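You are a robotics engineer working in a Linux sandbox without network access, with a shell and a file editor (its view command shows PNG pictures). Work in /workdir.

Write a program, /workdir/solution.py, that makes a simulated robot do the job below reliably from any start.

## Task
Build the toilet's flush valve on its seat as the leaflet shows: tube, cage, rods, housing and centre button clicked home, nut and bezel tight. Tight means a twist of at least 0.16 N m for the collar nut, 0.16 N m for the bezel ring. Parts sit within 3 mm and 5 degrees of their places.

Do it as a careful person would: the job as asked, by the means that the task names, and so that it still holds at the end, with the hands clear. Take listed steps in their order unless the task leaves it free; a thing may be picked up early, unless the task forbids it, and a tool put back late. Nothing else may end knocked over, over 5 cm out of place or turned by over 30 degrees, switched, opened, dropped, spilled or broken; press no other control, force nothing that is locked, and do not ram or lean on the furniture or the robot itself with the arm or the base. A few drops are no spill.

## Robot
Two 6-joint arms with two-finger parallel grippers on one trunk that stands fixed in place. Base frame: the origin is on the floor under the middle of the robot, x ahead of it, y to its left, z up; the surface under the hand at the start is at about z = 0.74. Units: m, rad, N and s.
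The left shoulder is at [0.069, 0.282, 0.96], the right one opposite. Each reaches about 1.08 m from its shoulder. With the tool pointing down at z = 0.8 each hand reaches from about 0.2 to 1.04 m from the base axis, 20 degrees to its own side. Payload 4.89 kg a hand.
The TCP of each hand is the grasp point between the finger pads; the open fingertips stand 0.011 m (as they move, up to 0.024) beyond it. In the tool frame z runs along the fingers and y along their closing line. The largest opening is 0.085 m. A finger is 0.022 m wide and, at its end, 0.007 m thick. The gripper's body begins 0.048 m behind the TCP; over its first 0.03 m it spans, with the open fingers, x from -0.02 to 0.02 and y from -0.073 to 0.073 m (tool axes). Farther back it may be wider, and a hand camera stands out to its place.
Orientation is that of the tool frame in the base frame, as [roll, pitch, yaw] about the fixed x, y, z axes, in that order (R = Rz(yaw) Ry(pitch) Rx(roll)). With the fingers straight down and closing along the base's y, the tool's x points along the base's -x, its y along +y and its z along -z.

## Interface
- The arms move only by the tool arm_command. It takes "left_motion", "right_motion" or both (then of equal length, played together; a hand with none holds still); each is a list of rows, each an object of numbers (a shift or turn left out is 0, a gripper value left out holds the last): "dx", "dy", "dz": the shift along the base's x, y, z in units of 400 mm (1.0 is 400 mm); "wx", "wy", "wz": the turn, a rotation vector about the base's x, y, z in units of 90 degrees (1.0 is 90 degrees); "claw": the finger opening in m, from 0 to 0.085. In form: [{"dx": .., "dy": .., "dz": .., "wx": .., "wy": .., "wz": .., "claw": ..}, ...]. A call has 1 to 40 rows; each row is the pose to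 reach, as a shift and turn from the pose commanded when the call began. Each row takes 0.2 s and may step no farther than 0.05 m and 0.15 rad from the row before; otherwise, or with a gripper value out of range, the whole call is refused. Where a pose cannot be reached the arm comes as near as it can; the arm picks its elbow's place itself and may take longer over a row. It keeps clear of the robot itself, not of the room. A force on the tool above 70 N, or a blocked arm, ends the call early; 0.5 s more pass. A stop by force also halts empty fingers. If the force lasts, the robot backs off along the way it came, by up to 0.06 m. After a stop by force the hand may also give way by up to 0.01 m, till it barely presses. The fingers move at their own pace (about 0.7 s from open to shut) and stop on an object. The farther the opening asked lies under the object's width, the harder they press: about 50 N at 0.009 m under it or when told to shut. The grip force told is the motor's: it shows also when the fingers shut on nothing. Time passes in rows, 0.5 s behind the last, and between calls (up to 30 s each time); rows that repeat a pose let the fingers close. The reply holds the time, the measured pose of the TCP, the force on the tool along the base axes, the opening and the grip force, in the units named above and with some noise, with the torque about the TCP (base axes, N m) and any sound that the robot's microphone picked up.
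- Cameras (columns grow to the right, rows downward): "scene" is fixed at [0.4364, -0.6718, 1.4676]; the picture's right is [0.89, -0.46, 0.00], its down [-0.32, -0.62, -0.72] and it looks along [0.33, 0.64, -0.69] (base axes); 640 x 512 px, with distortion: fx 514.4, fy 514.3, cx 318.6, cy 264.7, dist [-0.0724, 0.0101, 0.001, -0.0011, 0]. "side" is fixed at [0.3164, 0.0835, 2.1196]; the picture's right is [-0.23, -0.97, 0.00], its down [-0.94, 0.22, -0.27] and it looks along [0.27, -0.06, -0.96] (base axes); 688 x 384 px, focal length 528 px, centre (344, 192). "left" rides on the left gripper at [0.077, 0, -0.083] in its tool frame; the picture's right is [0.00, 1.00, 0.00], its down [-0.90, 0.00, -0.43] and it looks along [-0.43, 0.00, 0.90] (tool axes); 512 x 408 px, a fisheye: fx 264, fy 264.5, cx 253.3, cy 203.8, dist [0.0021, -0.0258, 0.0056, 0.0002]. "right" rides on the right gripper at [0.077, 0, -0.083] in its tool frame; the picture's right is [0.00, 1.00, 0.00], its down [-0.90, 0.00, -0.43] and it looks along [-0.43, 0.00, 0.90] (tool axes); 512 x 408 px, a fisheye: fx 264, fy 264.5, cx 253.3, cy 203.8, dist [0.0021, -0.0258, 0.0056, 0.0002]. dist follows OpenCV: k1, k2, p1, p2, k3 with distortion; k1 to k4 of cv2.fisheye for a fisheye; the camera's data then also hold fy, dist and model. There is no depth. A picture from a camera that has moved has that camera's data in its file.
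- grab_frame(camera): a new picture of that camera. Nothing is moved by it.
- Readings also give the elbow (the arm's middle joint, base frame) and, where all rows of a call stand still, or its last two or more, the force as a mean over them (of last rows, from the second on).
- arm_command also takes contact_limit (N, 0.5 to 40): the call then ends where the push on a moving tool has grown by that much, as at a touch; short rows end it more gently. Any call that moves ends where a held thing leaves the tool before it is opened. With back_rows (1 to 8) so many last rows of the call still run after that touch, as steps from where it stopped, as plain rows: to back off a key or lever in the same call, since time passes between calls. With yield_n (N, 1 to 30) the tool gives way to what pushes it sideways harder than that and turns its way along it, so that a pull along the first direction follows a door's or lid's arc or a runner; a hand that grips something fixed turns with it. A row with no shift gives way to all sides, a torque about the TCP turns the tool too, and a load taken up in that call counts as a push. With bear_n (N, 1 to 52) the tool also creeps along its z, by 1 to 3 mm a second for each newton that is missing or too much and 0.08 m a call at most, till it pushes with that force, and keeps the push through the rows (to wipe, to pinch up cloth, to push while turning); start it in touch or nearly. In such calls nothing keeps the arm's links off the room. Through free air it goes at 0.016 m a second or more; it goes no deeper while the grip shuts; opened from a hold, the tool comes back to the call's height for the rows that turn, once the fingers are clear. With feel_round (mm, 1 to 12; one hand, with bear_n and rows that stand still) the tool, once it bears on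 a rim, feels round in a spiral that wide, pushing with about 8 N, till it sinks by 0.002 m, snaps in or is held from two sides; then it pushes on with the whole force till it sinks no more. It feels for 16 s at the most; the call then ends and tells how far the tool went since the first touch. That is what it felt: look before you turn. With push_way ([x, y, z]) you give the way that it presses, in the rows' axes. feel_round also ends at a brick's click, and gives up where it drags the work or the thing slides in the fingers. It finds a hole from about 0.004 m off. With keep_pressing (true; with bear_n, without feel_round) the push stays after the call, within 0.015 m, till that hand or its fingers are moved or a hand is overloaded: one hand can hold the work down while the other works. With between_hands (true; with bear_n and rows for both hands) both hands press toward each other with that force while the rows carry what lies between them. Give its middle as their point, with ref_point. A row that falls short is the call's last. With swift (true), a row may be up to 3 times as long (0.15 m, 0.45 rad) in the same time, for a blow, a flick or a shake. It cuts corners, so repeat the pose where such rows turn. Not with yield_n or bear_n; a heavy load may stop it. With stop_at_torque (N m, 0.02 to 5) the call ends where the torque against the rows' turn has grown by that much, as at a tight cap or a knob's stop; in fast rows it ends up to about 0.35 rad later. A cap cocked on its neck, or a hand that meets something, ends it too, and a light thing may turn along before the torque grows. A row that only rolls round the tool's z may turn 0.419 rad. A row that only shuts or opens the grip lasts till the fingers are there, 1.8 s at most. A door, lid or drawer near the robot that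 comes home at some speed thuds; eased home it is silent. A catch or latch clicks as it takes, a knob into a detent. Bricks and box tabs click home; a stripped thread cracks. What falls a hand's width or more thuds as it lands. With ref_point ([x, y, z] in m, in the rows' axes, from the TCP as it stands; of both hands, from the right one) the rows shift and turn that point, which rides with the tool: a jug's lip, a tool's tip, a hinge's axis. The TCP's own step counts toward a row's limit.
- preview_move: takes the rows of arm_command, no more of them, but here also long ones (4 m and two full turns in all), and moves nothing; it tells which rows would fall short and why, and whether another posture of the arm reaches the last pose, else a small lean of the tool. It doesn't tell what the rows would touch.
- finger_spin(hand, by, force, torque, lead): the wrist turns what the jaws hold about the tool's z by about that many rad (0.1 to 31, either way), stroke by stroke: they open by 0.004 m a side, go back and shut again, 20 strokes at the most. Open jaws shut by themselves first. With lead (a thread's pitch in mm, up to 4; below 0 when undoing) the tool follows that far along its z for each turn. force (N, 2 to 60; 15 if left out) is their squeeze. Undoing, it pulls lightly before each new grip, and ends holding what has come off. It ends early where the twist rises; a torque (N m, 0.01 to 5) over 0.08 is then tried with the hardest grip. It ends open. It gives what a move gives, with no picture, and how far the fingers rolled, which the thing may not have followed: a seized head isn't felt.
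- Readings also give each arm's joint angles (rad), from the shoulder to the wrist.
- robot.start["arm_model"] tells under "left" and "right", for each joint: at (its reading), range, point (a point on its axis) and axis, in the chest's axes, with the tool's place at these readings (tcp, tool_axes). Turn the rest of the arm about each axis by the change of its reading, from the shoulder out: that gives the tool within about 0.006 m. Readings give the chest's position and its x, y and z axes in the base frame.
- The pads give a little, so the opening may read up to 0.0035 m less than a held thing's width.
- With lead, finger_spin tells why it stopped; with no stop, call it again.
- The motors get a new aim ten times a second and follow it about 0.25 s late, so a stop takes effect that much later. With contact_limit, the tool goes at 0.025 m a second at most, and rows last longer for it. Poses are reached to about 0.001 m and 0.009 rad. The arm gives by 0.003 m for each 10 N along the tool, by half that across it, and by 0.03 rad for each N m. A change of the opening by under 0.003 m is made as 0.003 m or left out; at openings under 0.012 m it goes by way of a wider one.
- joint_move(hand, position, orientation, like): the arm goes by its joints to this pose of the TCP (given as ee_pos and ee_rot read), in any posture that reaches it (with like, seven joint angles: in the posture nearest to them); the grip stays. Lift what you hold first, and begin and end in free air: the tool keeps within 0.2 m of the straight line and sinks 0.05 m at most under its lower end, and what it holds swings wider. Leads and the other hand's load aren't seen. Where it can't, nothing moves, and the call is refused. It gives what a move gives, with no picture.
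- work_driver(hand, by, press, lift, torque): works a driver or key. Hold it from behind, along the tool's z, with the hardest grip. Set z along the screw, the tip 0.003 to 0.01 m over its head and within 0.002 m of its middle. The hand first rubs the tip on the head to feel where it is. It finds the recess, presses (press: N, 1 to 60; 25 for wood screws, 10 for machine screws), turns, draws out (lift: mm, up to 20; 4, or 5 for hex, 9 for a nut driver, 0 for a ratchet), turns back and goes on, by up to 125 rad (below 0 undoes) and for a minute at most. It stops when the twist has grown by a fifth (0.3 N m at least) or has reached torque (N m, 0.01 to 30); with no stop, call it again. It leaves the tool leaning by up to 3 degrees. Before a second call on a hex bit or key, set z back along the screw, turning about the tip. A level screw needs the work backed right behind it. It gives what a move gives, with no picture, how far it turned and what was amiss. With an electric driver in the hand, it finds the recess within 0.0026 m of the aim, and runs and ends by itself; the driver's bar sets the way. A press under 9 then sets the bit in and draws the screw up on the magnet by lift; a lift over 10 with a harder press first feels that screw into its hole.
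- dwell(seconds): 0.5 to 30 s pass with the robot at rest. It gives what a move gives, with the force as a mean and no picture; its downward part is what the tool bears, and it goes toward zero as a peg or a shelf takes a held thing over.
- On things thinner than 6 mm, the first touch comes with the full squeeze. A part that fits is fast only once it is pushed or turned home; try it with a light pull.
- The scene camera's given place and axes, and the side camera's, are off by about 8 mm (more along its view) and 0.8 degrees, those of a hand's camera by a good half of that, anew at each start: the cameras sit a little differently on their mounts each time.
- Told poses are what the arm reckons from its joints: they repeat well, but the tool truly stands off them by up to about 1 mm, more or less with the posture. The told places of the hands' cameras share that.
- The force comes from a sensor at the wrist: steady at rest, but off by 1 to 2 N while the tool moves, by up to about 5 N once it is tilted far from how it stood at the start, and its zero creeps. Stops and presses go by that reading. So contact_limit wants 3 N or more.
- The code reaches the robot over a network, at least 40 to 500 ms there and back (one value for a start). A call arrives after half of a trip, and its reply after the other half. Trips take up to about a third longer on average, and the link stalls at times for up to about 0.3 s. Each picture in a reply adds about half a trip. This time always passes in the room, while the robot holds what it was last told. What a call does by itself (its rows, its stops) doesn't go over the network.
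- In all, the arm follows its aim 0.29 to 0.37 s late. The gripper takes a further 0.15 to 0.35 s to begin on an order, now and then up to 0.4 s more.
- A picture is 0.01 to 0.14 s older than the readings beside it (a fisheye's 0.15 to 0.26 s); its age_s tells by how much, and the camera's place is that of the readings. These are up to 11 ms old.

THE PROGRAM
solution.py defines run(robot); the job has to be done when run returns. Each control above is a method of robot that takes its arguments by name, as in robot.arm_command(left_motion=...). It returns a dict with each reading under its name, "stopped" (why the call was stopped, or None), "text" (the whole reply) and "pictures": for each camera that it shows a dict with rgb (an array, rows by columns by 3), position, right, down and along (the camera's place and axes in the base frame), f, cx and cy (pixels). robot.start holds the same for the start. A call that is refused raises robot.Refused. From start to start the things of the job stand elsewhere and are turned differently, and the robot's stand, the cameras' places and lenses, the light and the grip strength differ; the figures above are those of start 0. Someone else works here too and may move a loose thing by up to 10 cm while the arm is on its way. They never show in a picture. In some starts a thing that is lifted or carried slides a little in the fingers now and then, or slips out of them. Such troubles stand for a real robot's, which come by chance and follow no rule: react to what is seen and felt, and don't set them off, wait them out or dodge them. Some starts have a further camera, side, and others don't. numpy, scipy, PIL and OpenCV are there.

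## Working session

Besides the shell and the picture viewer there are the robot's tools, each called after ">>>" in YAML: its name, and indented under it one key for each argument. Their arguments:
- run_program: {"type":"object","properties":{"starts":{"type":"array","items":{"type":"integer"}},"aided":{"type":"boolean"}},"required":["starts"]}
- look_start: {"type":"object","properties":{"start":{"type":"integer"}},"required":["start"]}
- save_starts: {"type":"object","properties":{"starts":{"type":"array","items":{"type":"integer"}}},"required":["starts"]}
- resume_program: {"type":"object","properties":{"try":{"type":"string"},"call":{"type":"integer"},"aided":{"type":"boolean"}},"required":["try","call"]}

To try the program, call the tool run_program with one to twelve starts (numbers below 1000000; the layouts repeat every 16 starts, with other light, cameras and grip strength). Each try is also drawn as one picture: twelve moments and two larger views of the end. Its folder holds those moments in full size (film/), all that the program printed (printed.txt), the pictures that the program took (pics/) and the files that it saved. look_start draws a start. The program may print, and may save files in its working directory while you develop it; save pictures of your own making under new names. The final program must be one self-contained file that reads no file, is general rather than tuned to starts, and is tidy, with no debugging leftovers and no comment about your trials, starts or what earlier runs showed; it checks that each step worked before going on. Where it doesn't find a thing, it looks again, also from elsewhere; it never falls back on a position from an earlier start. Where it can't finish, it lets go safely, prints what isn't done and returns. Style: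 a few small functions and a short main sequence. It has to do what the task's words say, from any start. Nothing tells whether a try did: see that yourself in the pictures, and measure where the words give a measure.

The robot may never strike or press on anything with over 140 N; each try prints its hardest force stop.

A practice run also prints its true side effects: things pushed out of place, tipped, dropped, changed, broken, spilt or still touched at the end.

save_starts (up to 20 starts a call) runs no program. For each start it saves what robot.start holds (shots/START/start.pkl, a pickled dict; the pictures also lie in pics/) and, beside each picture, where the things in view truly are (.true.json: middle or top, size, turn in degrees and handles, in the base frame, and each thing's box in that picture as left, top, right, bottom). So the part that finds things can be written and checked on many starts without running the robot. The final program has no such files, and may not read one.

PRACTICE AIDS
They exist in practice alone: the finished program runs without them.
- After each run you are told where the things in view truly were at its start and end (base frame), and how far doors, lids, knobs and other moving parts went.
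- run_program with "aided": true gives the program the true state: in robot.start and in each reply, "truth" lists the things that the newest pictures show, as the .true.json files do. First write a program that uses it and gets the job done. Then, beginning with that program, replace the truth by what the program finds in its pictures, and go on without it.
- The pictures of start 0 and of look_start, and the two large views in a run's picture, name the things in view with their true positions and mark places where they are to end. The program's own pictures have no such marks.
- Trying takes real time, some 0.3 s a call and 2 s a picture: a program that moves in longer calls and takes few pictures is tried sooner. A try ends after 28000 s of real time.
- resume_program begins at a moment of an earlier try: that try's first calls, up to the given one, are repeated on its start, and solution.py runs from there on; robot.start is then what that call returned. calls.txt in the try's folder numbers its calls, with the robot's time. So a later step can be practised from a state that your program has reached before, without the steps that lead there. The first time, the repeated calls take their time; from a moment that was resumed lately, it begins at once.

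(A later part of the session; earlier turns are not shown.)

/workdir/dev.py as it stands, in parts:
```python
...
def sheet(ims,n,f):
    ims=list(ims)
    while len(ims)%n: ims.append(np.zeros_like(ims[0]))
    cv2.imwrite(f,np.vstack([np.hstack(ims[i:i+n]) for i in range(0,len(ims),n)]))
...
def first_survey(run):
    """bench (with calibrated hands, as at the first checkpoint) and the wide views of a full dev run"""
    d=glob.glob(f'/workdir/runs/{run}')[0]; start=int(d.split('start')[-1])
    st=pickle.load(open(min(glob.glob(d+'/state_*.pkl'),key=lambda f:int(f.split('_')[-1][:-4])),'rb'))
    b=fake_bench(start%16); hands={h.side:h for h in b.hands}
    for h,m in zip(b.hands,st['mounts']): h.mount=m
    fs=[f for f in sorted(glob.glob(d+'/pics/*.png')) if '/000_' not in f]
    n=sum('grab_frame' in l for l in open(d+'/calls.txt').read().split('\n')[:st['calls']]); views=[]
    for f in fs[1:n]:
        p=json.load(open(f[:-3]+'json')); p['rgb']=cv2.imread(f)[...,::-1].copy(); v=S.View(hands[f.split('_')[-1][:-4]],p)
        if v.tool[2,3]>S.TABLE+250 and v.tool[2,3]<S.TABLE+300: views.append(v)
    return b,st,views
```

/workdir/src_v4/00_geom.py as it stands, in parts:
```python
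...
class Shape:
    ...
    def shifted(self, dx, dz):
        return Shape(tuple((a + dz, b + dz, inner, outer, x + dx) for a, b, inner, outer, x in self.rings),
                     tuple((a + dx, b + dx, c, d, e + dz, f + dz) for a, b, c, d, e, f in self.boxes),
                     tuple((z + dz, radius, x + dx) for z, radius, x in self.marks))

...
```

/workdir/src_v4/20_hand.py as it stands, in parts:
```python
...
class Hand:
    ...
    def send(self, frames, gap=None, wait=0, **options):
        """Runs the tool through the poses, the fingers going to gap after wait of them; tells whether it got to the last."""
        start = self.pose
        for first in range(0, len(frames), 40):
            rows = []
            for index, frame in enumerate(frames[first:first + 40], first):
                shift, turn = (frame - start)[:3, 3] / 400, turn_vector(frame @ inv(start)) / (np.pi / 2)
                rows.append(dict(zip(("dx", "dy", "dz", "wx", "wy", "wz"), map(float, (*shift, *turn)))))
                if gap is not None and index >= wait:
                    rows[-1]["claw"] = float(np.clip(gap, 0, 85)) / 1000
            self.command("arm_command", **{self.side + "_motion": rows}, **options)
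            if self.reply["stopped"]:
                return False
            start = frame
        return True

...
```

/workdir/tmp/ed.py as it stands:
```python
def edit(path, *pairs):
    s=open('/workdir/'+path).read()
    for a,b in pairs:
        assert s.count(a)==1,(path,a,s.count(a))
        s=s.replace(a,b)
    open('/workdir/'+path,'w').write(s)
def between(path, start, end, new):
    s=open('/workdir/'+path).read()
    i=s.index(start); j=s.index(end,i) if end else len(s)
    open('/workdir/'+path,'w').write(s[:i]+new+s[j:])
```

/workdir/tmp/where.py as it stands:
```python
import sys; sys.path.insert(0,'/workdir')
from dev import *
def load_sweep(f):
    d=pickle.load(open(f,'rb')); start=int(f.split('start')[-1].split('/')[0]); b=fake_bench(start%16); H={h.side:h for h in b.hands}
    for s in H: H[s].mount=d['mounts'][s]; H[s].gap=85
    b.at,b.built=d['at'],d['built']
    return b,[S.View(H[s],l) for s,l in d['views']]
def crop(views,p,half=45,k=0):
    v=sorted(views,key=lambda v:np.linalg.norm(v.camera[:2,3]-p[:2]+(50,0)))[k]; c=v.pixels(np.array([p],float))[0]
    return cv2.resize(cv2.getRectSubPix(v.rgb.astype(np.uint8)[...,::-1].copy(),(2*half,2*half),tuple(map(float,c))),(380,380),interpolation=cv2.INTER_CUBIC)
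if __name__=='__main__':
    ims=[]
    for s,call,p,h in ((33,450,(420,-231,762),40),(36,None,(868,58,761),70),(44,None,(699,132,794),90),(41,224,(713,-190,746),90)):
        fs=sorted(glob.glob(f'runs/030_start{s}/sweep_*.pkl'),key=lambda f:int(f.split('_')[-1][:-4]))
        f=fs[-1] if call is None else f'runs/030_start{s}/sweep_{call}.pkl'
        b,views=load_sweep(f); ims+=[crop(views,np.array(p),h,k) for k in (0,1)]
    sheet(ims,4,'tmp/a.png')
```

```bash
cd /workdir && python - <<'E'
import sys; sys.path.insert(0,'tmp')
from ed import *
between('src/00_geom.py','    def shifted(self, dx, dz):','    @cached_property\n    def height','')
E
python tmp/mkfinal.py && python -c "import solution" && awk 'length>130{print FILENAME": "FNR": "$0}' solution.py; cp solution.py tmp/final_032.py
```

```text
undefined set()
unused {'run', '__add__', '_', '__init__'}
1480 lines; longest 138 over 130: 7
solution.py: 484:         return np.concatenate([(view.pixels(apply(frame, own), view.told @ mount) - at).ravel() for view, own, at in seen] + [x / 2])
solution.py: 511:         self.X, self.Y = (np.arange(low, high, self.STEP) for low, high in zip(eyes.min(0) - (130, 220), eyes.max(0) + (260, 220)))
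solution.py: 632:             facing, points, hue = norm(eye[:2]) / norm(eye - (0, 0, 160)), apply(band, grid([13.8], (-2, 2), (160, 161))), (1, -0.5, -0.5)
solution.py: 735:         return min([bones[:, 2].min() - TABLE - 45] + [shape.distance(apply(inv(frame), bones), 70) - 58 for shape, frame in solids])
solution.py: 976:     """Where the pictures may show a part that has fallen, any way up onto something flat or onto its mate; the likeliest first."""
solution.py: 1214:     hand.send(line(hand.pose, aside @ raised(hand.pose, 2), 3) + line(aside @ raised(hand.pose, 2), aside @ raised(hand.pose, 25), 8))
solution.py: 1336:     for other, force in sorted(presses, key=lambda press: (press[0] is not part, press[1], not press[0].x or press[0].name != part.mate)):
```

>>> run_program:
  starts: [64,65,66,67,68,69,70,71,72,73]

```text
start 64: the program ran to its end; ended at 1369 s after 404 calls; force stops 0; side effects: none; picture: runs/032_start64/film.png
truly, at the start (base frame, m): seal disc middle [0.607, 0.266, 0.752], turned -152.0 degrees; ring float middle [0.705, 0.381, 0.755], turned -63.0 degrees; stop collar middle [0.716, 0.216, 0.748], turned -1.0 degrees; small float middle [0.727, 0.297, 0.756], turned -145.0 degrees; slider weight middle [0.921, -0.013, 0.751], turned -13.0 degrees; top bridge middle [0.654, -0.363, 0.745], turned -90.0 degrees; ring button middle [0.699, -0.199, 0.754], turned -159.0 degrees; overflow tube middle [0.854, 0.23, 0.83], turned -118.0 degrees; valve cage middle [0.592, -0.041, 0.786], turned -168.0 degrees; guide rod middle [0.832, 0.188, 0.787], turned -118.0 degrees; guide rod middle [0.812, 0.151, 0.787], turned -118.0 degrees; collar nut middle [0.556, -0.288, 0.746], turned 149.0 degrees; button housing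 middle [0.906, -0.25, 0.756], turned 161.0 degrees; centre button middle [0.928, -0.168, 0.75], turned 60.0 degrees; bezel ring middle [0.849, -0.133, 0.747], turned 38.0 degrees; parts holder middle [0.835, 0.193, 0.751], turned -118.0 degrees
truly, at the end (base frame, m): seal disc middle [0.72, -0.05, 0.796], turned -171.0 degrees; ring float middle [0.72, -0.049, 0.823], turned -38.0 degrees; stop collar middle [0.72, -0.013, 0.875], turned -75.0 degrees; small float middle [0.719, -0.013, 0.899], turned 140.0 degrees; slider weight middle [0.72, -0.087, 0.878], turned 1.0 degrees; top bridge middle [0.72, -0.05, 0.931], turned 90.0 degrees; ring button middle [0.72, -0.05, 0.98], turned -161.0 degrees; overflow tube middle [0.72, -0.05, 0.878], turned -143.0 degrees; valve cage middle [0.72, -0.05, 0.829], turned -89.0 degrees; guide rod middle [0.72, -0.087, 0.899], turned -21.0 degrees; guide rod middle [0.72, -0.013, 0.899], turned 149.0 degrees; collar nut middle [0.72, -0.05, 0.942], turned -150.0 degrees; button housing middle [0.72, -0.05, 0.966], turned 175.0 degrees; centre button middle [0.72, -0.05, 0.985], turned 154.0 degrees; bezel ring middle [0.72, -0.05, 0.978], turned 45.0 degrees
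Trying again: the valve cage is not where it was.
The valve is built.

start 65: the program ran to its end; ended at 1322 s after 374 calls; force stops 0; side effects: none; picture: runs/032_start65/film.png
truly, at the start (base frame, m): seal disc middle [0.469, 0.324, 0.752], turned 92.0 degrees; ring float middle [0.659, 0.191, 0.755], turned -168.0 degrees; stop collar middle [0.85, 0.345, 0.748], turned 127.0 degrees; small float middle [0.673, 0.292, 0.756], turned 114.0 degrees; slider weight middle [0.488, 0.445, 0.751], turned -157.0 degrees; top bridge middle [0.502, -0.018, 0.745], turned 137.0 degrees; ring button middle [0.422, -0.248, 0.754], turned 174.0 degrees; overflow tube middle [0.582, 0.476, 0.83], turned -74.0 degrees; valve cage middle [0.569, 0.296, 0.786], turned -89.0 degrees; guide rod middle [0.595, 0.43, 0.787], turned -74.0 degrees; guide rod middle [0.607, 0.39, 0.787], turned -74.0 degrees; collar nut middle [0.45, 0.206, 0.746], turned -108.0 degrees; button housing middle [0.663, 0.093, 0.756], turned 82.0 degrees; centre button middle [0.4, -0.041, 0.75], turned -23.0 degrees; bezel ring middle [0.571, -0.124, 0.747], turned -161.0 degrees; parts holder middle [0.593, 0.436, 0.751], turned -74.0 degrees
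truly, at the end (base frame, m): seal disc middle [0.57, 0.101, 0.796], turned 88.0 degrees; ring float middle [0.569, 0.101, 0.823], turned 148.0 degrees; stop collar middle [0.571, 0.137, 0.875], turned 51.0 degrees; small float middle [0.571, 0.137, 0.899], turned 37.0 degrees; slider weight middle [0.569, 0.063, 0.878], turned -99.0 degrees; top bridge middle [0.57, 0.1, 0.931], turned 89.0 degrees; ring button middle [0.57, 0.1, 0.98], turned -160.0 degrees; overflow tube middle [0.57, 0.101, 0.878], turned -95.0 degrees; valve cage middle [0.57, 0.1, 0.829], turned -91.0 degrees; guide rod middle [0.569, 0.063, 0.899], turned -17.0 degrees; guide rod middle [0.571, 0.137, 0.899], turned 148.0 degrees; collar nut middle [0.57, 0.101, 0.942], turned -117.0 degrees; button housing middle [0.57, 0.101, 0.966], turned -56.0 degrees; centre button middle [0.57, 0.101, 0.985], turned -48.0 degrees; bezel ring middle [0.57, 0.101, 0.978], turned -144.0 degrees; parts holder middle [0.593, 0.436, 0.751], turned -74.0 degrees
The valve is built.

start 66: the program ran to its end; ended at 1212 s after 360 calls; force stops 0; side effects: none; picture: runs/032_start66/film.png
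truly, at the start (base frame, m): seal disc middle [0.527, 0.156, 0.752], turned -96.0 degrees; ring float middle [0.504, 0.047, 0.755], turned 36.0 degrees; stop collar middle [0.531, 0.281, 0.748], turned 165.0 degrees; small float middle [0.748, 0.289, 0.756], turned -94.0 degrees; slider weight middle [0.461, 0.293, 0.751], turned 76.0 degrees; top bridge middle [0.481, -0.163, 0.745], turned 65.0 degrees; ring button middle [0.586, -0.221, 0.754], turned 97.0 degrees; overflow tube middle [0.629, 0.316, 0.83], turned -96.0 degrees; valve cage middle [0.529, 0.406, 0.786], turned 5.0 degrees; guide rod middle [0.624, 0.268, 0.787], turned -96.0 degrees; guide rod middle [0.62, 0.226, 0.787], turned -96.0 degrees; collar nut middle [0.692, -0.191, 0.746], turned 117.0 degrees; button housing middle [0.746, -0.341, 0.756], turned -17.0 degrees; centre button middle [0.723, -0.024, 0.75], turned -51.0 degrees; bezel ring middle [0.736, 0.091, 0.747], turned -86.0 degrees; parts holder middle [0.624, 0.274, 0.751], turned -96.0 degrees
truly, at the end (base frame, m): seal disc middle [0.619, 0.0, 0.796], turned -95.0 degrees; ring float middle [0.619, -0.001, 0.823], turned -115.0 degrees; stop collar middle [0.621, 0.037, 0.875], turned 90.0 degrees; small float middle [0.621, 0.037, 0.899], turned -170.0 degrees; slider weight middle [0.62, -0.037, 0.878], turned 105.0 degrees; top bridge middle [0.62, -0.001, 0.931], turned 88.0 degrees; ring button middle [0.62, -0.001, 0.98], turned 127.0 degrees; overflow tube middle [0.619, 0.0, 0.878], turned -121.0 degrees; valve cage middle [0.62, 0.0, 0.829], turned -91.0 degrees; guide rod middle [0.62, -0.037, 0.899], turned -16.0 degrees; guide rod middle [0.62, 0.037, 0.899], turned 149.0 degrees; collar nut middle [0.619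, 0.0, 0.942], turned 167.0 degrees; button housing middle [0.619, 0.0, 0.966], turned 12.0 degrees; centre button middle [0.619, 0.0, 0.985], turned -60.0 degrees; bezel ring middle [0.619, 0.0, 0.978], turned -92.0 degrees; parts holder middle [0.624, 0.274, 0.751], turned -96.0 degrees
The valve is built.

start 67: the program ran to its end; ended at 1227 s after 383 calls; force stops 0; side effects: none; picture: runs/032_start67/film.png
truly, at the start (base frame, m): seal disc middle [0.549, -0.04, 0.752], turned -158.0 degrees; ring float middle [0.718, 0.287, 0.755], turned -103.0 degrees; stop collar middle [0.551, 0.28, 0.748], turned -79.0 degrees; small float middle [0.504, 0.352, 0.756], turned -31.0 degrees; slider weight middle [0.799, 0.266, 0.751], turned -178.0 degrees; top bridge middle [0.735, -0.287, 0.745], turned -42.0 degrees; ring button middle [0.537, -0.191, 0.754], turned -44.0 degrees; overflow tube middle [0.786, 0.446, 0.83], turned -86.0 degrees; valve cage middle [0.54, 0.133, 0.786], turned 91.0 degrees; guide rod middle [0.789, 0.398, 0.787], turned -86.0 degrees; guide rod middle [0.792, 0.356, 0.787], turned -86.0 degrees; collar nut middle [0.771, 0.001, 0.746], turned -144.0 degrees; button housing middle [0.824, 0.167, 0.756], turned -165.0 degrees; centre button middle [0.796, -0.067, 0.75], turned -161.0 degrees; bezel ring middle [0.643, -0.166, 0.747], turned -14.0 degrees; parts holder middle [0.789, 0.404, 0.751], turned -86.0 degrees
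truly, at the end (base frame, m): seal disc middle [0.67, 0.101, 0.796], turned -147.0 degrees; ring float middle [0.669, 0.101, 0.823], turned -162.0 degrees; stop collar middle [0.67, 0.137, 0.875], turned -154.0 degrees; small float middle [0.67, 0.137, 0.899], turned -121.0 degrees; slider weight middle [0.67, 0.063, 0.878], turned 108.0 degrees; top bridge middle [0.67, 0.101, 0.931], turned 89.0 degrees; ring button middle [0.67, 0.1, 0.98], turned -30.0 degrees; overflow tube middle [0.67, 0.101, 0.878], turned -112.0 degrees; valve cage middle [0.67, 0.1, 0.829], turned 90.0 degrees; guide rod middle [0.67, 0.063, 0.899], turned -15.0 degrees; guide rod middle [0.67, 0.137, 0.899], turned 150.0 degrees; collar nut middle [0.67, 0.101, 0.942], turned -97.0 degrees; button housing middle [0.67, 0.101, 0.966], turned -164.0 degrees; centre button middle [0.67, 0.101, 0.985], turned -60.0 degrees; bezel ring middle [0.67, 0.101, 0.978], turned 11.0 degrees
Trying again: the slider weight was not gripped.
The valve is built.

start 68: the program ran to its end; ended at 1532 s after 432 calls; force stops 0; side effects: none; picture: runs/032_start68/film.png
truly, at the start (base frame, m): seal disc middle [0.787, 0.125, 0.752], turned 27.0 degrees; ring float middle [0.475, 0.111, 0.755], turned 146.0 degrees; stop collar middle [0.808, 0.391, 0.748], turned 38.0 degrees; small float middle [0.807, 0.271, 0.756], turned 175.0 degrees; slider weight middle [0.505, 0.372, 0.751], turned -139.0 degrees; top bridge middle [0.798, -0.066, 0.745], turned -175.0 degrees; ring button middle [0.483, -0.125, 0.754], turned -109.0 degrees; overflow tube middle [0.618, 0.386, 0.83], turned -61.0 degrees; valve cage middle [0.492, 0.238, 0.786], turned -2.0 degrees; guide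 rod middle [0.642, 0.344, 0.787], turned -61.0 degrees; guide rod middle [0.662, 0.308, 0.787], turned -61.0 degrees; collar nut middle [0.724, -0.311, 0.746], turned -117.0 degrees; button housing middle [0.556, -0.173, 0.756], turned 96.0 degrees; centre button middle [0.506, -0.041, 0.75], turned 79.0 degrees; bezel ring middle [0.723, -0.171, 0.747], turned 113.0 degrees; parts holder middle [0.639, 0.35, 0.751], turned -61.0 degrees
truly, at the end (base frame, m): seal disc middle [0.62, 0.05, 0.796], turned 36.0 degrees; ring float middle [0.62, 0.05, 0.823], turned -86.0 degrees; stop collar middle [0.621, 0.087, 0.875], turned -52.0 degrees; small float middle [0.621, 0.087, 0.899], turned 99.0 degrees; slider weight middle [0.62, 0.013, 0.878], turned -79.0 degrees; top bridge middle [0.619, 0.05, 0.931], turned -91.0 degrees; ring button middle [0.62, 0.05, 0.98], turned -97.0 degrees; overflow tube middle [0.62, 0.05, 0.878], turned -84.0 degrees; valve cage middle [0.62, 0.05, 0.829], turned -90.0 degrees; guide rod middle [0.62, 0.013, 0.899], turned 16.0 degrees; guide rod middle [0.62, 0.087, 0.899], turned -103.0 degrees; collar nut middle [0.62, 0.05, 0.942], turned -56.0 degrees; button housing middle [0.62, 0.05, 0.966], turned 107.0 degrees; centre button middle [0.62, 0.05, 0.985], turned 64.0 degrees; bezel ring middle [0.62, 0.05, 0.978], turned 132.0 degrees; parts holder middle [0.639, 0.35, 0.751], turned -61.0 degrees
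Trying again: the centre button slipped out of the fingers.
The valve is built.

start 69: the program ran to its end; ended at 1807 s after 491 calls; force stops 0; side effects: none; picture: runs/032_start69/film.png
truly, at the start (base frame, m): seal disc middle [0.46, 0.277, 0.752], turned -14.0 degrees; ring float middle [0.843, 0.241, 0.755], turned -4.0 degrees; stop collar middle [0.693, 0.356, 0.748], turned -153.0 degrees; small float middle [0.453, 0.115, 0.756], turned -83.0 degrees; slider weight middle [0.601, 0.344, 0.751], turned 103.0 degrees; top bridge middle [0.584, -0.265, 0.745], turned 133.0 degrees; ring button middle [0.489, -0.373, 0.754], turned 18.0 degrees; overflow tube middle [0.625, 0.26, 0.83], turned -89.0 degrees; valve cage middle [0.768, -0.041, 0.786], turned 118.0 degrees; guide rod middle [0.627, 0.212, 0.787], turned -89.0 degrees; guide rod middle [0.628, 0.17, 0.787], turned -89.0 degrees; collar nut middle [0.525, 0.097, 0.746], turned -23.0 degrees; button housing middle [0.644, -0.386, 0.756], turned 173.0 degrees; centre button middle [0.685, -0.172, 0.75], turned -141.0 degrees; bezel ring middle [0.491, -0.075, 0.747], turned 92.0 degrees; parts holder middle [0.626, 0.218, 0.751], turned -89.0 degrees
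truly, at the end (base frame, m): seal disc middle [0.62, -0.049, 0.796], turned -33.0 degrees; ring float middle [0.619, -0.05, 0.823], turned -110.0 degrees; stop collar middle [0.62, -0.013, 0.875], turned 132.0 degrees; small float middle [0.62, -0.013, 0.899], turned 164.0 degrees; slider weight middle [0.62, -0.087, 0.878], turned 177.0 degrees; top bridge middle [0.62, -0.05, 0.931], turned -90.0 degrees; ring button middle [0.62, -0.049, 0.98], turned 39.0 degrees; overflow tube middle [0.62, -0.049, 0.878], turned -119.0 degrees; valve cage middle [0.62, -0.05, 0.829], turned 90.0 degrees; guide rod middle [0.62, -0.087, 0.899], turned -56.0 degrees; guide rod middle [0.62, -0.013, 0.899], turned -105.0 degrees; collar nut middle [0.62, -0.049, 0.942], turned -42.0 degrees; button housing middle [0.62, -0.049, 0.966], turned -163.0 degrees; centre button middle [0.62, -0.049, 0.985], turned -68.0 degrees; bezel ring middle [0.62, -0.049, 0.978], turned 125.0 degrees
Trying again: the ring float slipped out of the fingers.
Trying again: the small float is not where it was.
Trying again: the ring button slipped out of the fingers.
The valve is built.

start 70: the program ran to its end; ended at 1282 s after 392 calls; force stops 0; side effects: none; picture: runs/032_start70/film.png
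truly, at the start (base frame, m): seal disc middle [0.909, 0.394, 0.752], turned -76.0 degrees; ring float middle [0.623, 0.269, 0.755], turned 120.0 degrees; stop collar middle [0.535, 0.415, 0.748], turned -53.0 degrees; small float middle [0.817, 0.193, 0.756], turned -114.0 degrees; slider weight middle [0.566, 0.536, 0.751], turned -124.0 degrees; top bridge middle [0.555, -0.097, 0.745], turned 81.0 degrees; ring button middle [0.543, 0.064, 0.754], turned 125.0 degrees; overflow tube middle [0.765, 0.385, 0.83], turned -70.0 degrees; valve cage middle [0.815, 0.084, 0.786], turned -13.0 degrees; guide rod middle [0.781, 0.34, 0.787], turned -70.0 degrees; guide rod middle [0.796, 0.3, 0.787], turned -70.0 degrees; collar nut middle [0.588, -0.216, 0.746], turned 27.0 degrees; button housing middle [0.758, -0.028, 0.756], turned -87.0 degrees; centre button middle [0.816, -0.166, 0.75], turned -146.0 degrees; bezel ring middle [0.523, 0.155, 0.747], turned -73.0 degrees; parts holder middle [0.779, 0.345, 0.751], turned -70.0 degrees
truly, at the end (base frame, m): seal disc middle [0.67, 0.1, 0.796], turned -76.0 degrees; ring float middle [0.671, 0.101, 0.823], turned 136.0 degrees; stop collar middle [0.669, 0.137, 0.875], turned -142.0 degrees; small float middle [0.67, 0.137, 0.899], turned 170.0 degrees; slider weight middle [0.67, 0.063, 0.878], turned -79.0 degrees; top bridge middle [0.67, 0.1, 0.931], turned 90.0 degrees; ring button middle [0.671, 0.1, 0.98], turned 125.0 degrees; overflow tube middle [0.67, 0.1, 0.878], turned -77.0 degrees; valve cage middle [0.67, 0.1, 0.829], turned -90.0 degrees; guide rod middle [0.67, 0.063, 0.899], turned -4.0 degrees; guide rod middle [0.67, 0.137, 0.899], turned -104.0 degrees; collar nut middle [0.67, 0.1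, 0.942], turned 94.0 degrees; button housing middle [0.67, 0.1, 0.966], turned -90.0 degrees; centre button middle [0.67, 0.1, 0.985], turned -61.0 degrees; bezel ring middle [0.67, 0.1, 0.978], turned -65.0 degrees
Trying again: the collar nut slipped out of the fingers.
The valve is built.

start 71: the program ran to its end; ended at 2114 s after 435 calls; force stops 0; side effects: none; picture: runs/032_start71/film.png
truly, at the start (base frame, m): seal disc middle [0.563, 0.062, 0.752], turned 159.0 degrees; ring float middle [0.649, 0.523, 0.755], turned 36.0 degrees; stop collar middle [0.808, 0.458, 0.748], turned -113.0 degrees; small float middle [0.694, 0.401, 0.756], turned 5.0 degrees; slider weight middle [0.643, 0.385, 0.751], turned 56.0 degrees; top bridge middle [0.774, -0.128, 0.745], turned -69.0 degrees; ring button middle [0.746, -0.329, 0.754], turned -110.0 degrees; overflow tube middle [0.786, 0.323, 0.83], turned -115.0 degrees; valve cage middle [0.603, 0.206, 0.786], turned 170.0 degrees; guide rod middle [0.766, 0.28, 0.787], turned -115.0 degrees; guide rod middle [0.748, 0.242, 0.787], turned -115.0 degrees; collar nut middle [0.877, 0.201, 0.746], turned -175.0 degrees; button housing middle [0.637, -0.242, 0.756], turned 177.0 degrees; centre button middle [0.887, 0.017, 0.75], turned -44.0 degrees; bezel ring middle [0.654, -0.127, 0.747], turned 174.0 degrees; parts holder middle [0.768, 0.285, 0.751], turned -115.0 degrees
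truly, at the end (base frame, m): seal disc middle [0.72, 0.051, 0.796], turned 175.0 degrees; ring float middle [0.72, 0.052, 0.823], turned 61.0 degrees; stop collar middle [0.808, 0.458, 0.748], turned -113.0 degrees; small float middle [0.692, 0.407, 0.756], turned 5.0 degrees; slider weight middle [0.642, 0.389, 0.751], turned 54.0 degrees; top bridge middle [0.774, -0.128, 0.745], turned -69.0 degrees; ring button middle [0.746, -0.329, 0.754], turned -110.0 degrees; overflow tube middle [0.72, 0.051, 0.878], turned -134.0 degrees; valve cage middle [0.665, 0.295, 0.787], turned 113.0 degrees; guide rod middle [0.766, 0.28, 0.787], turned -115.0 degrees; guide rod middle [0.748, 0.242, 0.787], turned -115.0 degrees; collar nut middle [0.877, 0.201, 0.746], turned -175.0 degrees; button housing middle [0.637, -0.242, 0.756], turned 177.0 degrees; centre button middle [0.887, 0.017, 0.75], turned -44.0 degrees; bezel ring middle [0.654, -0.127, 0.747], turned 174.0 degrees
Trying again: the valve cage slipped out of the fingers.
Trying again: the valve cage is not where it was.
Trying again: the valve cage is not where it was.
Trying again: the valve cage was not gripped.
Trying again: the valve cage was not found.
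Trying again: the valve cage was not found.
Trying again: the valve cage was not found.
Trying again: the valve cage was not found.
Trying again: the valve cage was not found.
Stopped: the valve cage could not be fitted. Not done: valve cage, first rod, second rod, slider weight, stop collar, small float, top bridge, collar nut, button housing, ring button, centre button, bezel ring.

start 72: the program ran to its end; ended at 1403 s after 418 calls; force stops 0; side effects: none; picture: runs/032_start72/film.png
truly, at the start (base frame, m): seal disc middle [0.398, 0.092, 0.752], turned -160.0 degrees; ring float middle [0.412, 0.527, 0.755], turned 48.0 degrees; stop collar middle [0.49, 0.503, 0.748], turned -151.0 degrees; small float middle [0.451, 0.365, 0.756], turned -64.0 degrees; slider weight middle [0.341, 0.267, 0.751], turned -152.0 degrees; top bridge middle [0.55, -0.342, 0.745], turned 75.0 degrees; ring button middle [0.406, -0.09, 0.754], turned -154.0 degrees; overflow tube middle [0.706, 0.247, 0.83], turned -109.0 degrees; valve cage middle [0.424, 0.247, 0.786], turned -91.0 degrees; guide rod middle [0.69, 0.202, 0.787], turned -109.0 degrees; guide rod middle [0.676, 0.162, 0.787], turned -109.0 degrees; collar nut middle [0.71, 0.06, 0.746], turned -64.0 degrees; button housing middle [0.503, -0.169, 0.756], turned 80.0 degrees; centre button middle [0.387, -0.203, 0.75], turned 113.0 degrees; bezel ring middle [0.663, -0.068, 0.747], turned -13.0 degrees; parts holder middle [0.692, 0.207, 0.751], turned -109.0 degrees
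truly, at the end (base frame, m): seal disc middle [0.52, 0.05, 0.796], turned -149.0 degrees; ring float middle [0.52, 0.05, 0.823], turned -16.0 degrees; stop collar middle [0.519, 0.087, 0.875], turned 104.0 degrees; small float middle [0.519, 0.087, 0.899], turned -154.0 degrees; slider weight middle [0.521, 0.013, 0.878], turned -137.0 degrees; top bridge middle [0.52, 0.051, 0.931], turned 91.0 degrees; ring button middle [0.521, 0.05, 0.98], turned -152.0 degrees; overflow tube middle [0.52, 0.05, 0.878], turned -126.0 degrees; valve cage middle [0.52, 0.05, 0.829], turned -89.0 degrees; guide rod middle [0.521, 0.013, 0.899], turned -11.0 degrees; guide rod middle [0.519, 0.087, 0.899], turned 163.0 degrees; collar nut middle [0.52, 0.05, 0.942], turned -75.0 degrees; button housing middle [0.52, 0.05, 0.966], turned 95.0 degrees; centre button middle [0.52, 0.05, 0.985], turned 29.0 degrees; bezel ring middle [0.52, 0.05, 0.978], turned 12.0 degrees
Trying again: the valve cage was not gripped.
The valve is built.

start 73: the program ran to its end; ended at 1333 s after 387 calls; force stops 0; side effects: none; picture: runs/032_start73/film.png
truly, at the start (base frame, m): seal disc middle [0.583, 0.05, 0.752], turned 159.0 degrees; ring float middle [0.805, 0.112, 0.755], turned 37.0 degrees; stop collar middle [0.789, 0.299, 0.748], turned 106.0 degrees; small float middle [0.547, 0.189, 0.756], turned -37.0 degrees; slider weight middle [0.581, 0.25, 0.751], turned -162.0 degrees; top bridge middle [0.674, -0.224, 0.745], turned 101.0 degrees; ring button middle [0.697, -0.347, 0.754], turned -144.0 degrees; overflow tube middle [0.71, 0.244, 0.83], turned -121.0 degrees; valve cage middle [0.863, -0.008, 0.786], turned 112.0 degrees; guide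 rod middle [0.685, 0.203, 0.787], turned -121.0 degrees; guide rod middle [0.663, 0.167, 0.787], turned -121.0 degrees; collar nut middle [0.582, -0.112, 0.746], turned -26.0 degrees; button housing middle [0.753, -0.187, 0.756], turned -159.0 degrees; centre button middle [0.875, -0.367, 0.75], turned -136.0 degrees; bezel ring middle [0.853, -0.234, 0.747], turned 175.0 degrees; parts holder middle [0.688, 0.208, 0.751], turned -121.0 degrees
truly, at the end (base frame, m): seal disc middle [0.72, -0.05, 0.796], turned 169.0 degrees; ring float middle [0.719, -0.05, 0.823], turned 32.0 degrees; stop collar middle [0.721, -0.012, 0.875], turned 31.0 degrees; small float middle [0.72, -0.013, 0.899], turned -97.0 degrees; slider weight middle [0.72, -0.086, 0.878], turned -89.0 degrees; top bridge middle [0.72, -0.05, 0.931], turned -90.0 degrees; ring button middle [0.72, -0.049, 0.98], turned -129.0 degrees; overflow tube middle [0.72, -0.05, 0.878], turned -142.0 degrees; valve cage middle [0.72, -0.05, 0.829], turned 90.0 degrees; guide rod middle [0.72, -0.087, 0.899], turned -45.0 degrees; guide rod middle [0.72, -0.013, 0.899], turned 150.0 degrees; collar nut middle [0.72, -0.05, 0.942], turned 21.0 degrees; button housing middle [0.72, -0.05, 0.966], turned -143.0 degrees; centre button middle [0.72, -0.05, 0.985], turned -60.0 degrees; bezel ring middle [0.72, -0.05, 0.978], turned -163.0 degrees
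Trying again: the slider weight was not gripped.
The valve is built.
```

```bash
cd /workdir && cmp solution.py tmp/final_032.py && ls runs/032_start71 runs/032_start71/film && ls runs/032_start71/pics | grep png | tr '\n' ' '
```

```text
runs/032_start71:
calls.txt
film
film.png
pics
printed.txt
solution.py

runs/032_start71/film:
00_0s.png
01_56s.png
02_95s.png
03_154s.png
04_265s.png
05_370s.png
06_572s.png
07_864s.png
08_1244s.png
09_1649s.png
10_1839s.png
11_2114s.png
000_left.png 000_right.png 000_scene.png 000_side.png 004_left.png 007_left.png 010_left.png 013_left.png 015_left.png 019_left.png 022_left.png 024_left.png 027_left.png 029_left.png 032_left.png 034_left.png 039_right.png 042_right.png 045_right.png 049_right.png 053_right.png 056_right.png 058_right.png 060_right.png 063_right.png 065_right.png 067_right.png 071_left.png 077_left.png 080_left.png 087_left.png 093_left.png 095_left.png 103_left.png 109_left.png 111_left.png 120_left.png 127_left.png 129_left.png 132_left.png 134_left.png 136_left.png 138_left.png 142_right.png 144_right.png 146_right.png 148_right.png 150_right.png 152_right.png 156_left.png 158_left.png 160_left.png 164_left.png 166_left.png 168_left.png 171_left.png 174_left.png 176_left.png 178_left.png 180_left.png 182_left.png 184_left.png 186_left.png 190_right.png 192_right.png 194_right.png 196_right.png 198_right.png 200_right.png 204_left.png 206_left.png 208_left.png 212_left.png 214_left.png 216_left.png 219_left.png 221_left.png 223_left.png 225_left.png 227_left.png 229_left.png 231_left.png 234_right.png 236_right.png 239_right.png 241_right.png 243_right.png 245_right.png 249_left.png 251_left.png 253_left.png 257_left.png 259_left.png 261_left.png 264_left.png 267_left.png 274_left.png 276_left.png 278_left.png 280_left.png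 282_left.png 284_left.png 287_right.png 289_right.png 291_right.png 293_right.png 295_right.png 298_right.png 301_left.png 303_left.png 305_left.png 309_left.png 311_left.png 313_left.png 316_left.png 318_left.png 321_left.png 323_left.png 325_left.png 327_left.png 329_left.png 331_left.png 333_left.png 337_right.png 339_right.png 341_right.png 343_right.png 345_right.png 347_right.png 350_left.png 353_left.png 355_left.png 358_right.png 360_right.png 362_right.png 366_left.png 368_left.png 370_left.png 372_left.png 374_left.png 376_left.png 379_right.png 381_right.png 383_right.png 385_right.png 387_right.png 389_right.png 393_left.png 395_left.png 397_left.png 399_left.png 402_left.png 404_left.png 406_left.png 408_left.png 410_left.png 412_left.png 414_left.png 416_left.png 418_left.png 421_right.png 423_right.png 425_right.png 428_right.png 430_right.png 432_right.png 435_left.png 437_left.png 439_left.png 442_left.png 445_right.png 448_left.png 450_left.png 452_left.png 454_left.png 456_left.png 459_left.png 462_right.png 464_right.png 466_right.png 468_right.png 470_right.png 472_right.png 475_left.png 477_left.png 479_left.png 483_left.png 485_left.png 487_left.png 
```

View /workdir/runs/032_start71/film.png

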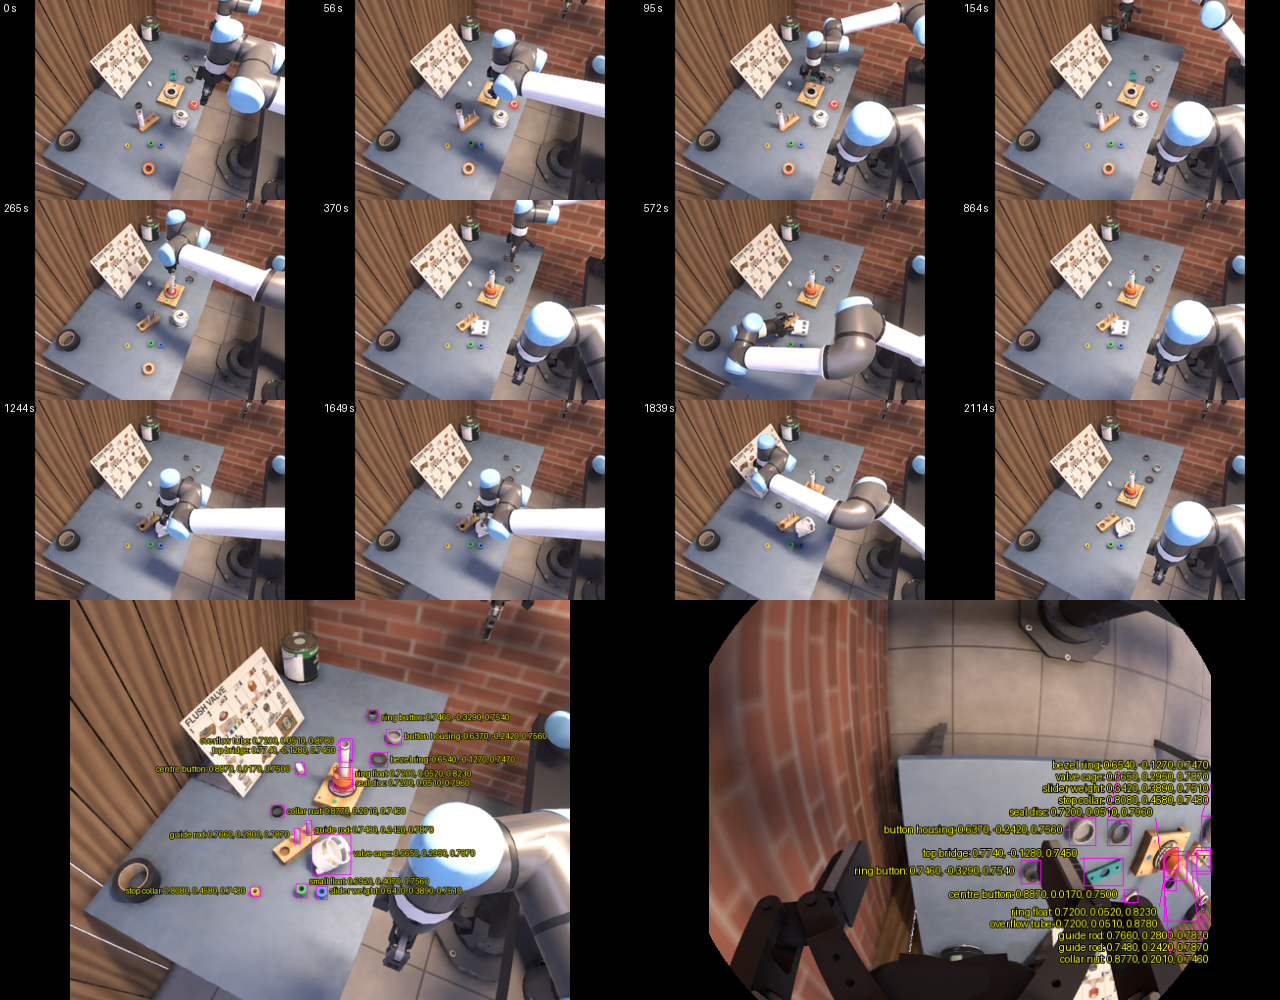

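View /workdir/runs/032_start69/film.png

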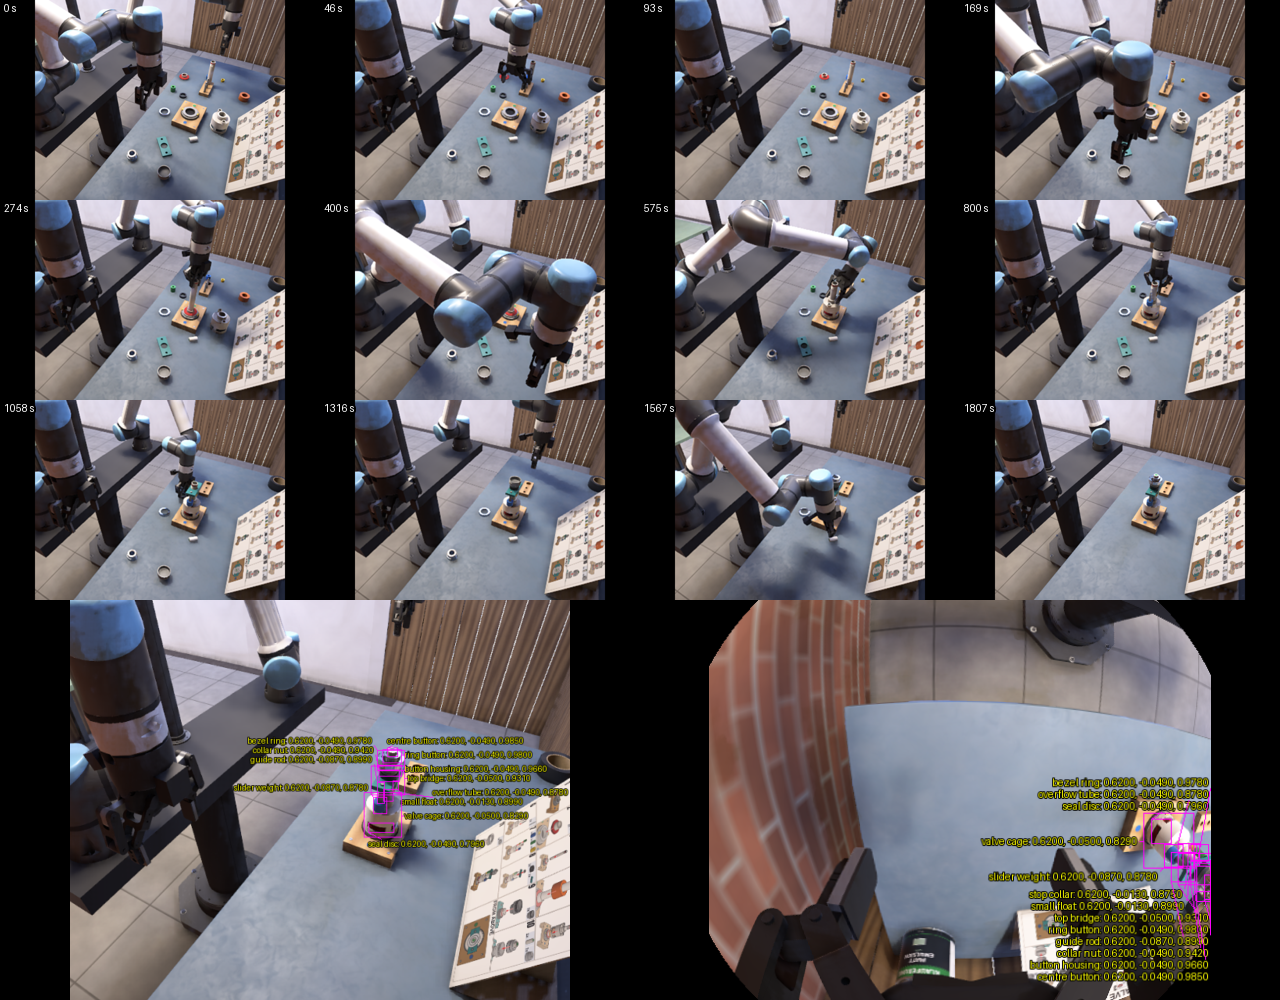

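```bash
cd /workdir && python - <<'E'
import sys; sys.path.insert(0,'/workdir')
from dev import *
ims=[]
for n in ('120','156','158','160','171','219','264','267','301','303','483','485'):
    f=glob.glob(f'runs/032_start71/pics/{n}_*.png')[0]; im=cv2.imread(f); cv2.putText(im,n,(5,20),0,.7,(0,255,255),2); ims.append(im)
sheet(ims,4,'tmp/a.png')
E
sed -n 105,165p runs/032_start71/calls.txt | tr '\n' ';' | sed 's/arm_command/A/g; s/grab_frame/G/g'; cat tmp/cases.py; cat tmp/dropbuild.py; cat tmp/ev.py
```

```text
105 347.2 s G;106 351.7 s A;107 351.8 s G;108 355.3 s A;109 355.4 s G;110 358.8 s A;111 359.0 s G;112 363.2 s A;113 369.6 s A;114 369.7 s G;115 373.1 s A;116 373.3 s G;117 376.9 s A;118 377.0 s G;119 381.5 s A;120 381.6 s G;121 385.1 s A;122 385.2 s G;123 388.6 s A;124 388.8 s G;125 423.3 s A;126 429.1 s A;127 429.3 s G;128 435.9 s A;129 436.1 s G;130 442.9 s A;131 443.0 s G;132 481.9 s A;133 483.2 s A;134 483.3 s G;135 490.4 s A;136 490.5 s G;137 497.2 s A;138 497.3 s G;139 534.5 s A;140 534.6 s G;141 572.2 s A;142 572.4 s G;143 579.1 s A;144 579.3 s G;145 582.7 s A;146 582.8 s G;147 586.2 s A;148 586.4 s G;149 590.8 s A;150 591.0 s G;151 594.6 s A;152 594.7 s G;153 598.1 s A;154 598.3 s G;155 602.5 s A;156 609.1 s A;157 609.2 s G;158 612.6 s A;159 612.8 s G;160 616.2 s A;161 616.3 s G;162 620.7 s A;163 620.9 s G;164 624.3 s A;165 624.5 s G;"""drop cases of run 030: sweep file, part, true middle if known"""
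import sys; sys.path.insert(0,'/workdir'); sys.path.insert(0,'/workdir/tmp')
from where import *
import re
def cases():
    out=[]
    for d in sorted(glob.glob('/workdir/runs/030_*')):
        L=open(d+'/log.txt').read().split('\n')
        for i,l in enumerate(L):
            m=re.search(r'Trying again: the (.*) (was dropped|slipped)',l)
            if not m: continue
            rest=L[i+1:i+12]; st=[x for x in rest if '] stray' in x]
            if not st: continue
            call=int(re.match(r'\[(\d+)',st[0])[1]); sp=[x for x in rest if ' spot ' in x]; frame=None
            bad=[x for x in rest if 'Trying again' in x and ('not ' in x or 'cannot' in x)]
            if sp and not bad: frame=pickle.load(open(d+'/notes/%03d.pkl'%int(re.search(r'#(\d+)',sp[0])[1]),'rb'))['items'][0][1]
            out.append((f'{d}/sweep_{call}.pkl',m[1],frame))
    return out
if __name__=='__main__':
    for k,(f,n,fr) in enumerate(cases()): print(k,f[-22:],n,None if fr is None else (round(fr[2,2]),np.round(fr[:3,3]).astype(int).tolist()))

_run = run
def run(robot):
    start = int(os.getcwd().split('start')[-1]); rng = np.random.default_rng(start)
    DEV['drop'] = {p.name: rng.uniform(0.08, 0.97) for p in PARTS[start % 4::4] + (PART['collar nut'],) * (start % 2) if p.name != 'valve cage'}; DEV['most'] = 14
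    _run(robot)
import sys; sys.path.insert(0,'/workdir'); sys.path.insert(0,'/workdir/tmp')
from cases import *
S.say=lambda *a:None
C=cases(); TR={10:(420,-231,762),24:(868,58,761),45:(699,132,794),34:(735,-172,746),13:(699,100,746),17:(715,283,746),18:(670,63,900),22:(775,129,752)}
for k in map(int,sys.argv[1:]):
    f,n,fr=C[k]; b,views=load_sweep(f); part=S.PART[n]; b.at.pop(n,None); t=time.time()
    mid=lambda f:(f@S.pose(z=part.shape.height/2))[:3,3]
    tr=mid(fr) if fr is not None else np.array(TR.get(k,(0,0,0)))
    r=S.strays(b,views,part); tol=6 if fr is not None else 35
    good=[(q,p) for q,p in r if np.linalg.norm(mid(p)-tr)<tol]; far=[(q,p) for q,p in r if np.linalg.norm(mid(p)-tr)>45]
    sh=lambda L:' '.join('%.2f(%d %s)'%(q,round(p[2,2]),np.round(mid(p)).astype(int).tolist()) for q,p in L)
    print(k,n,'TRUE',sh(good[:1]),'FAR',sh(far[:2]),round(time.time()-t),flush=True)
```

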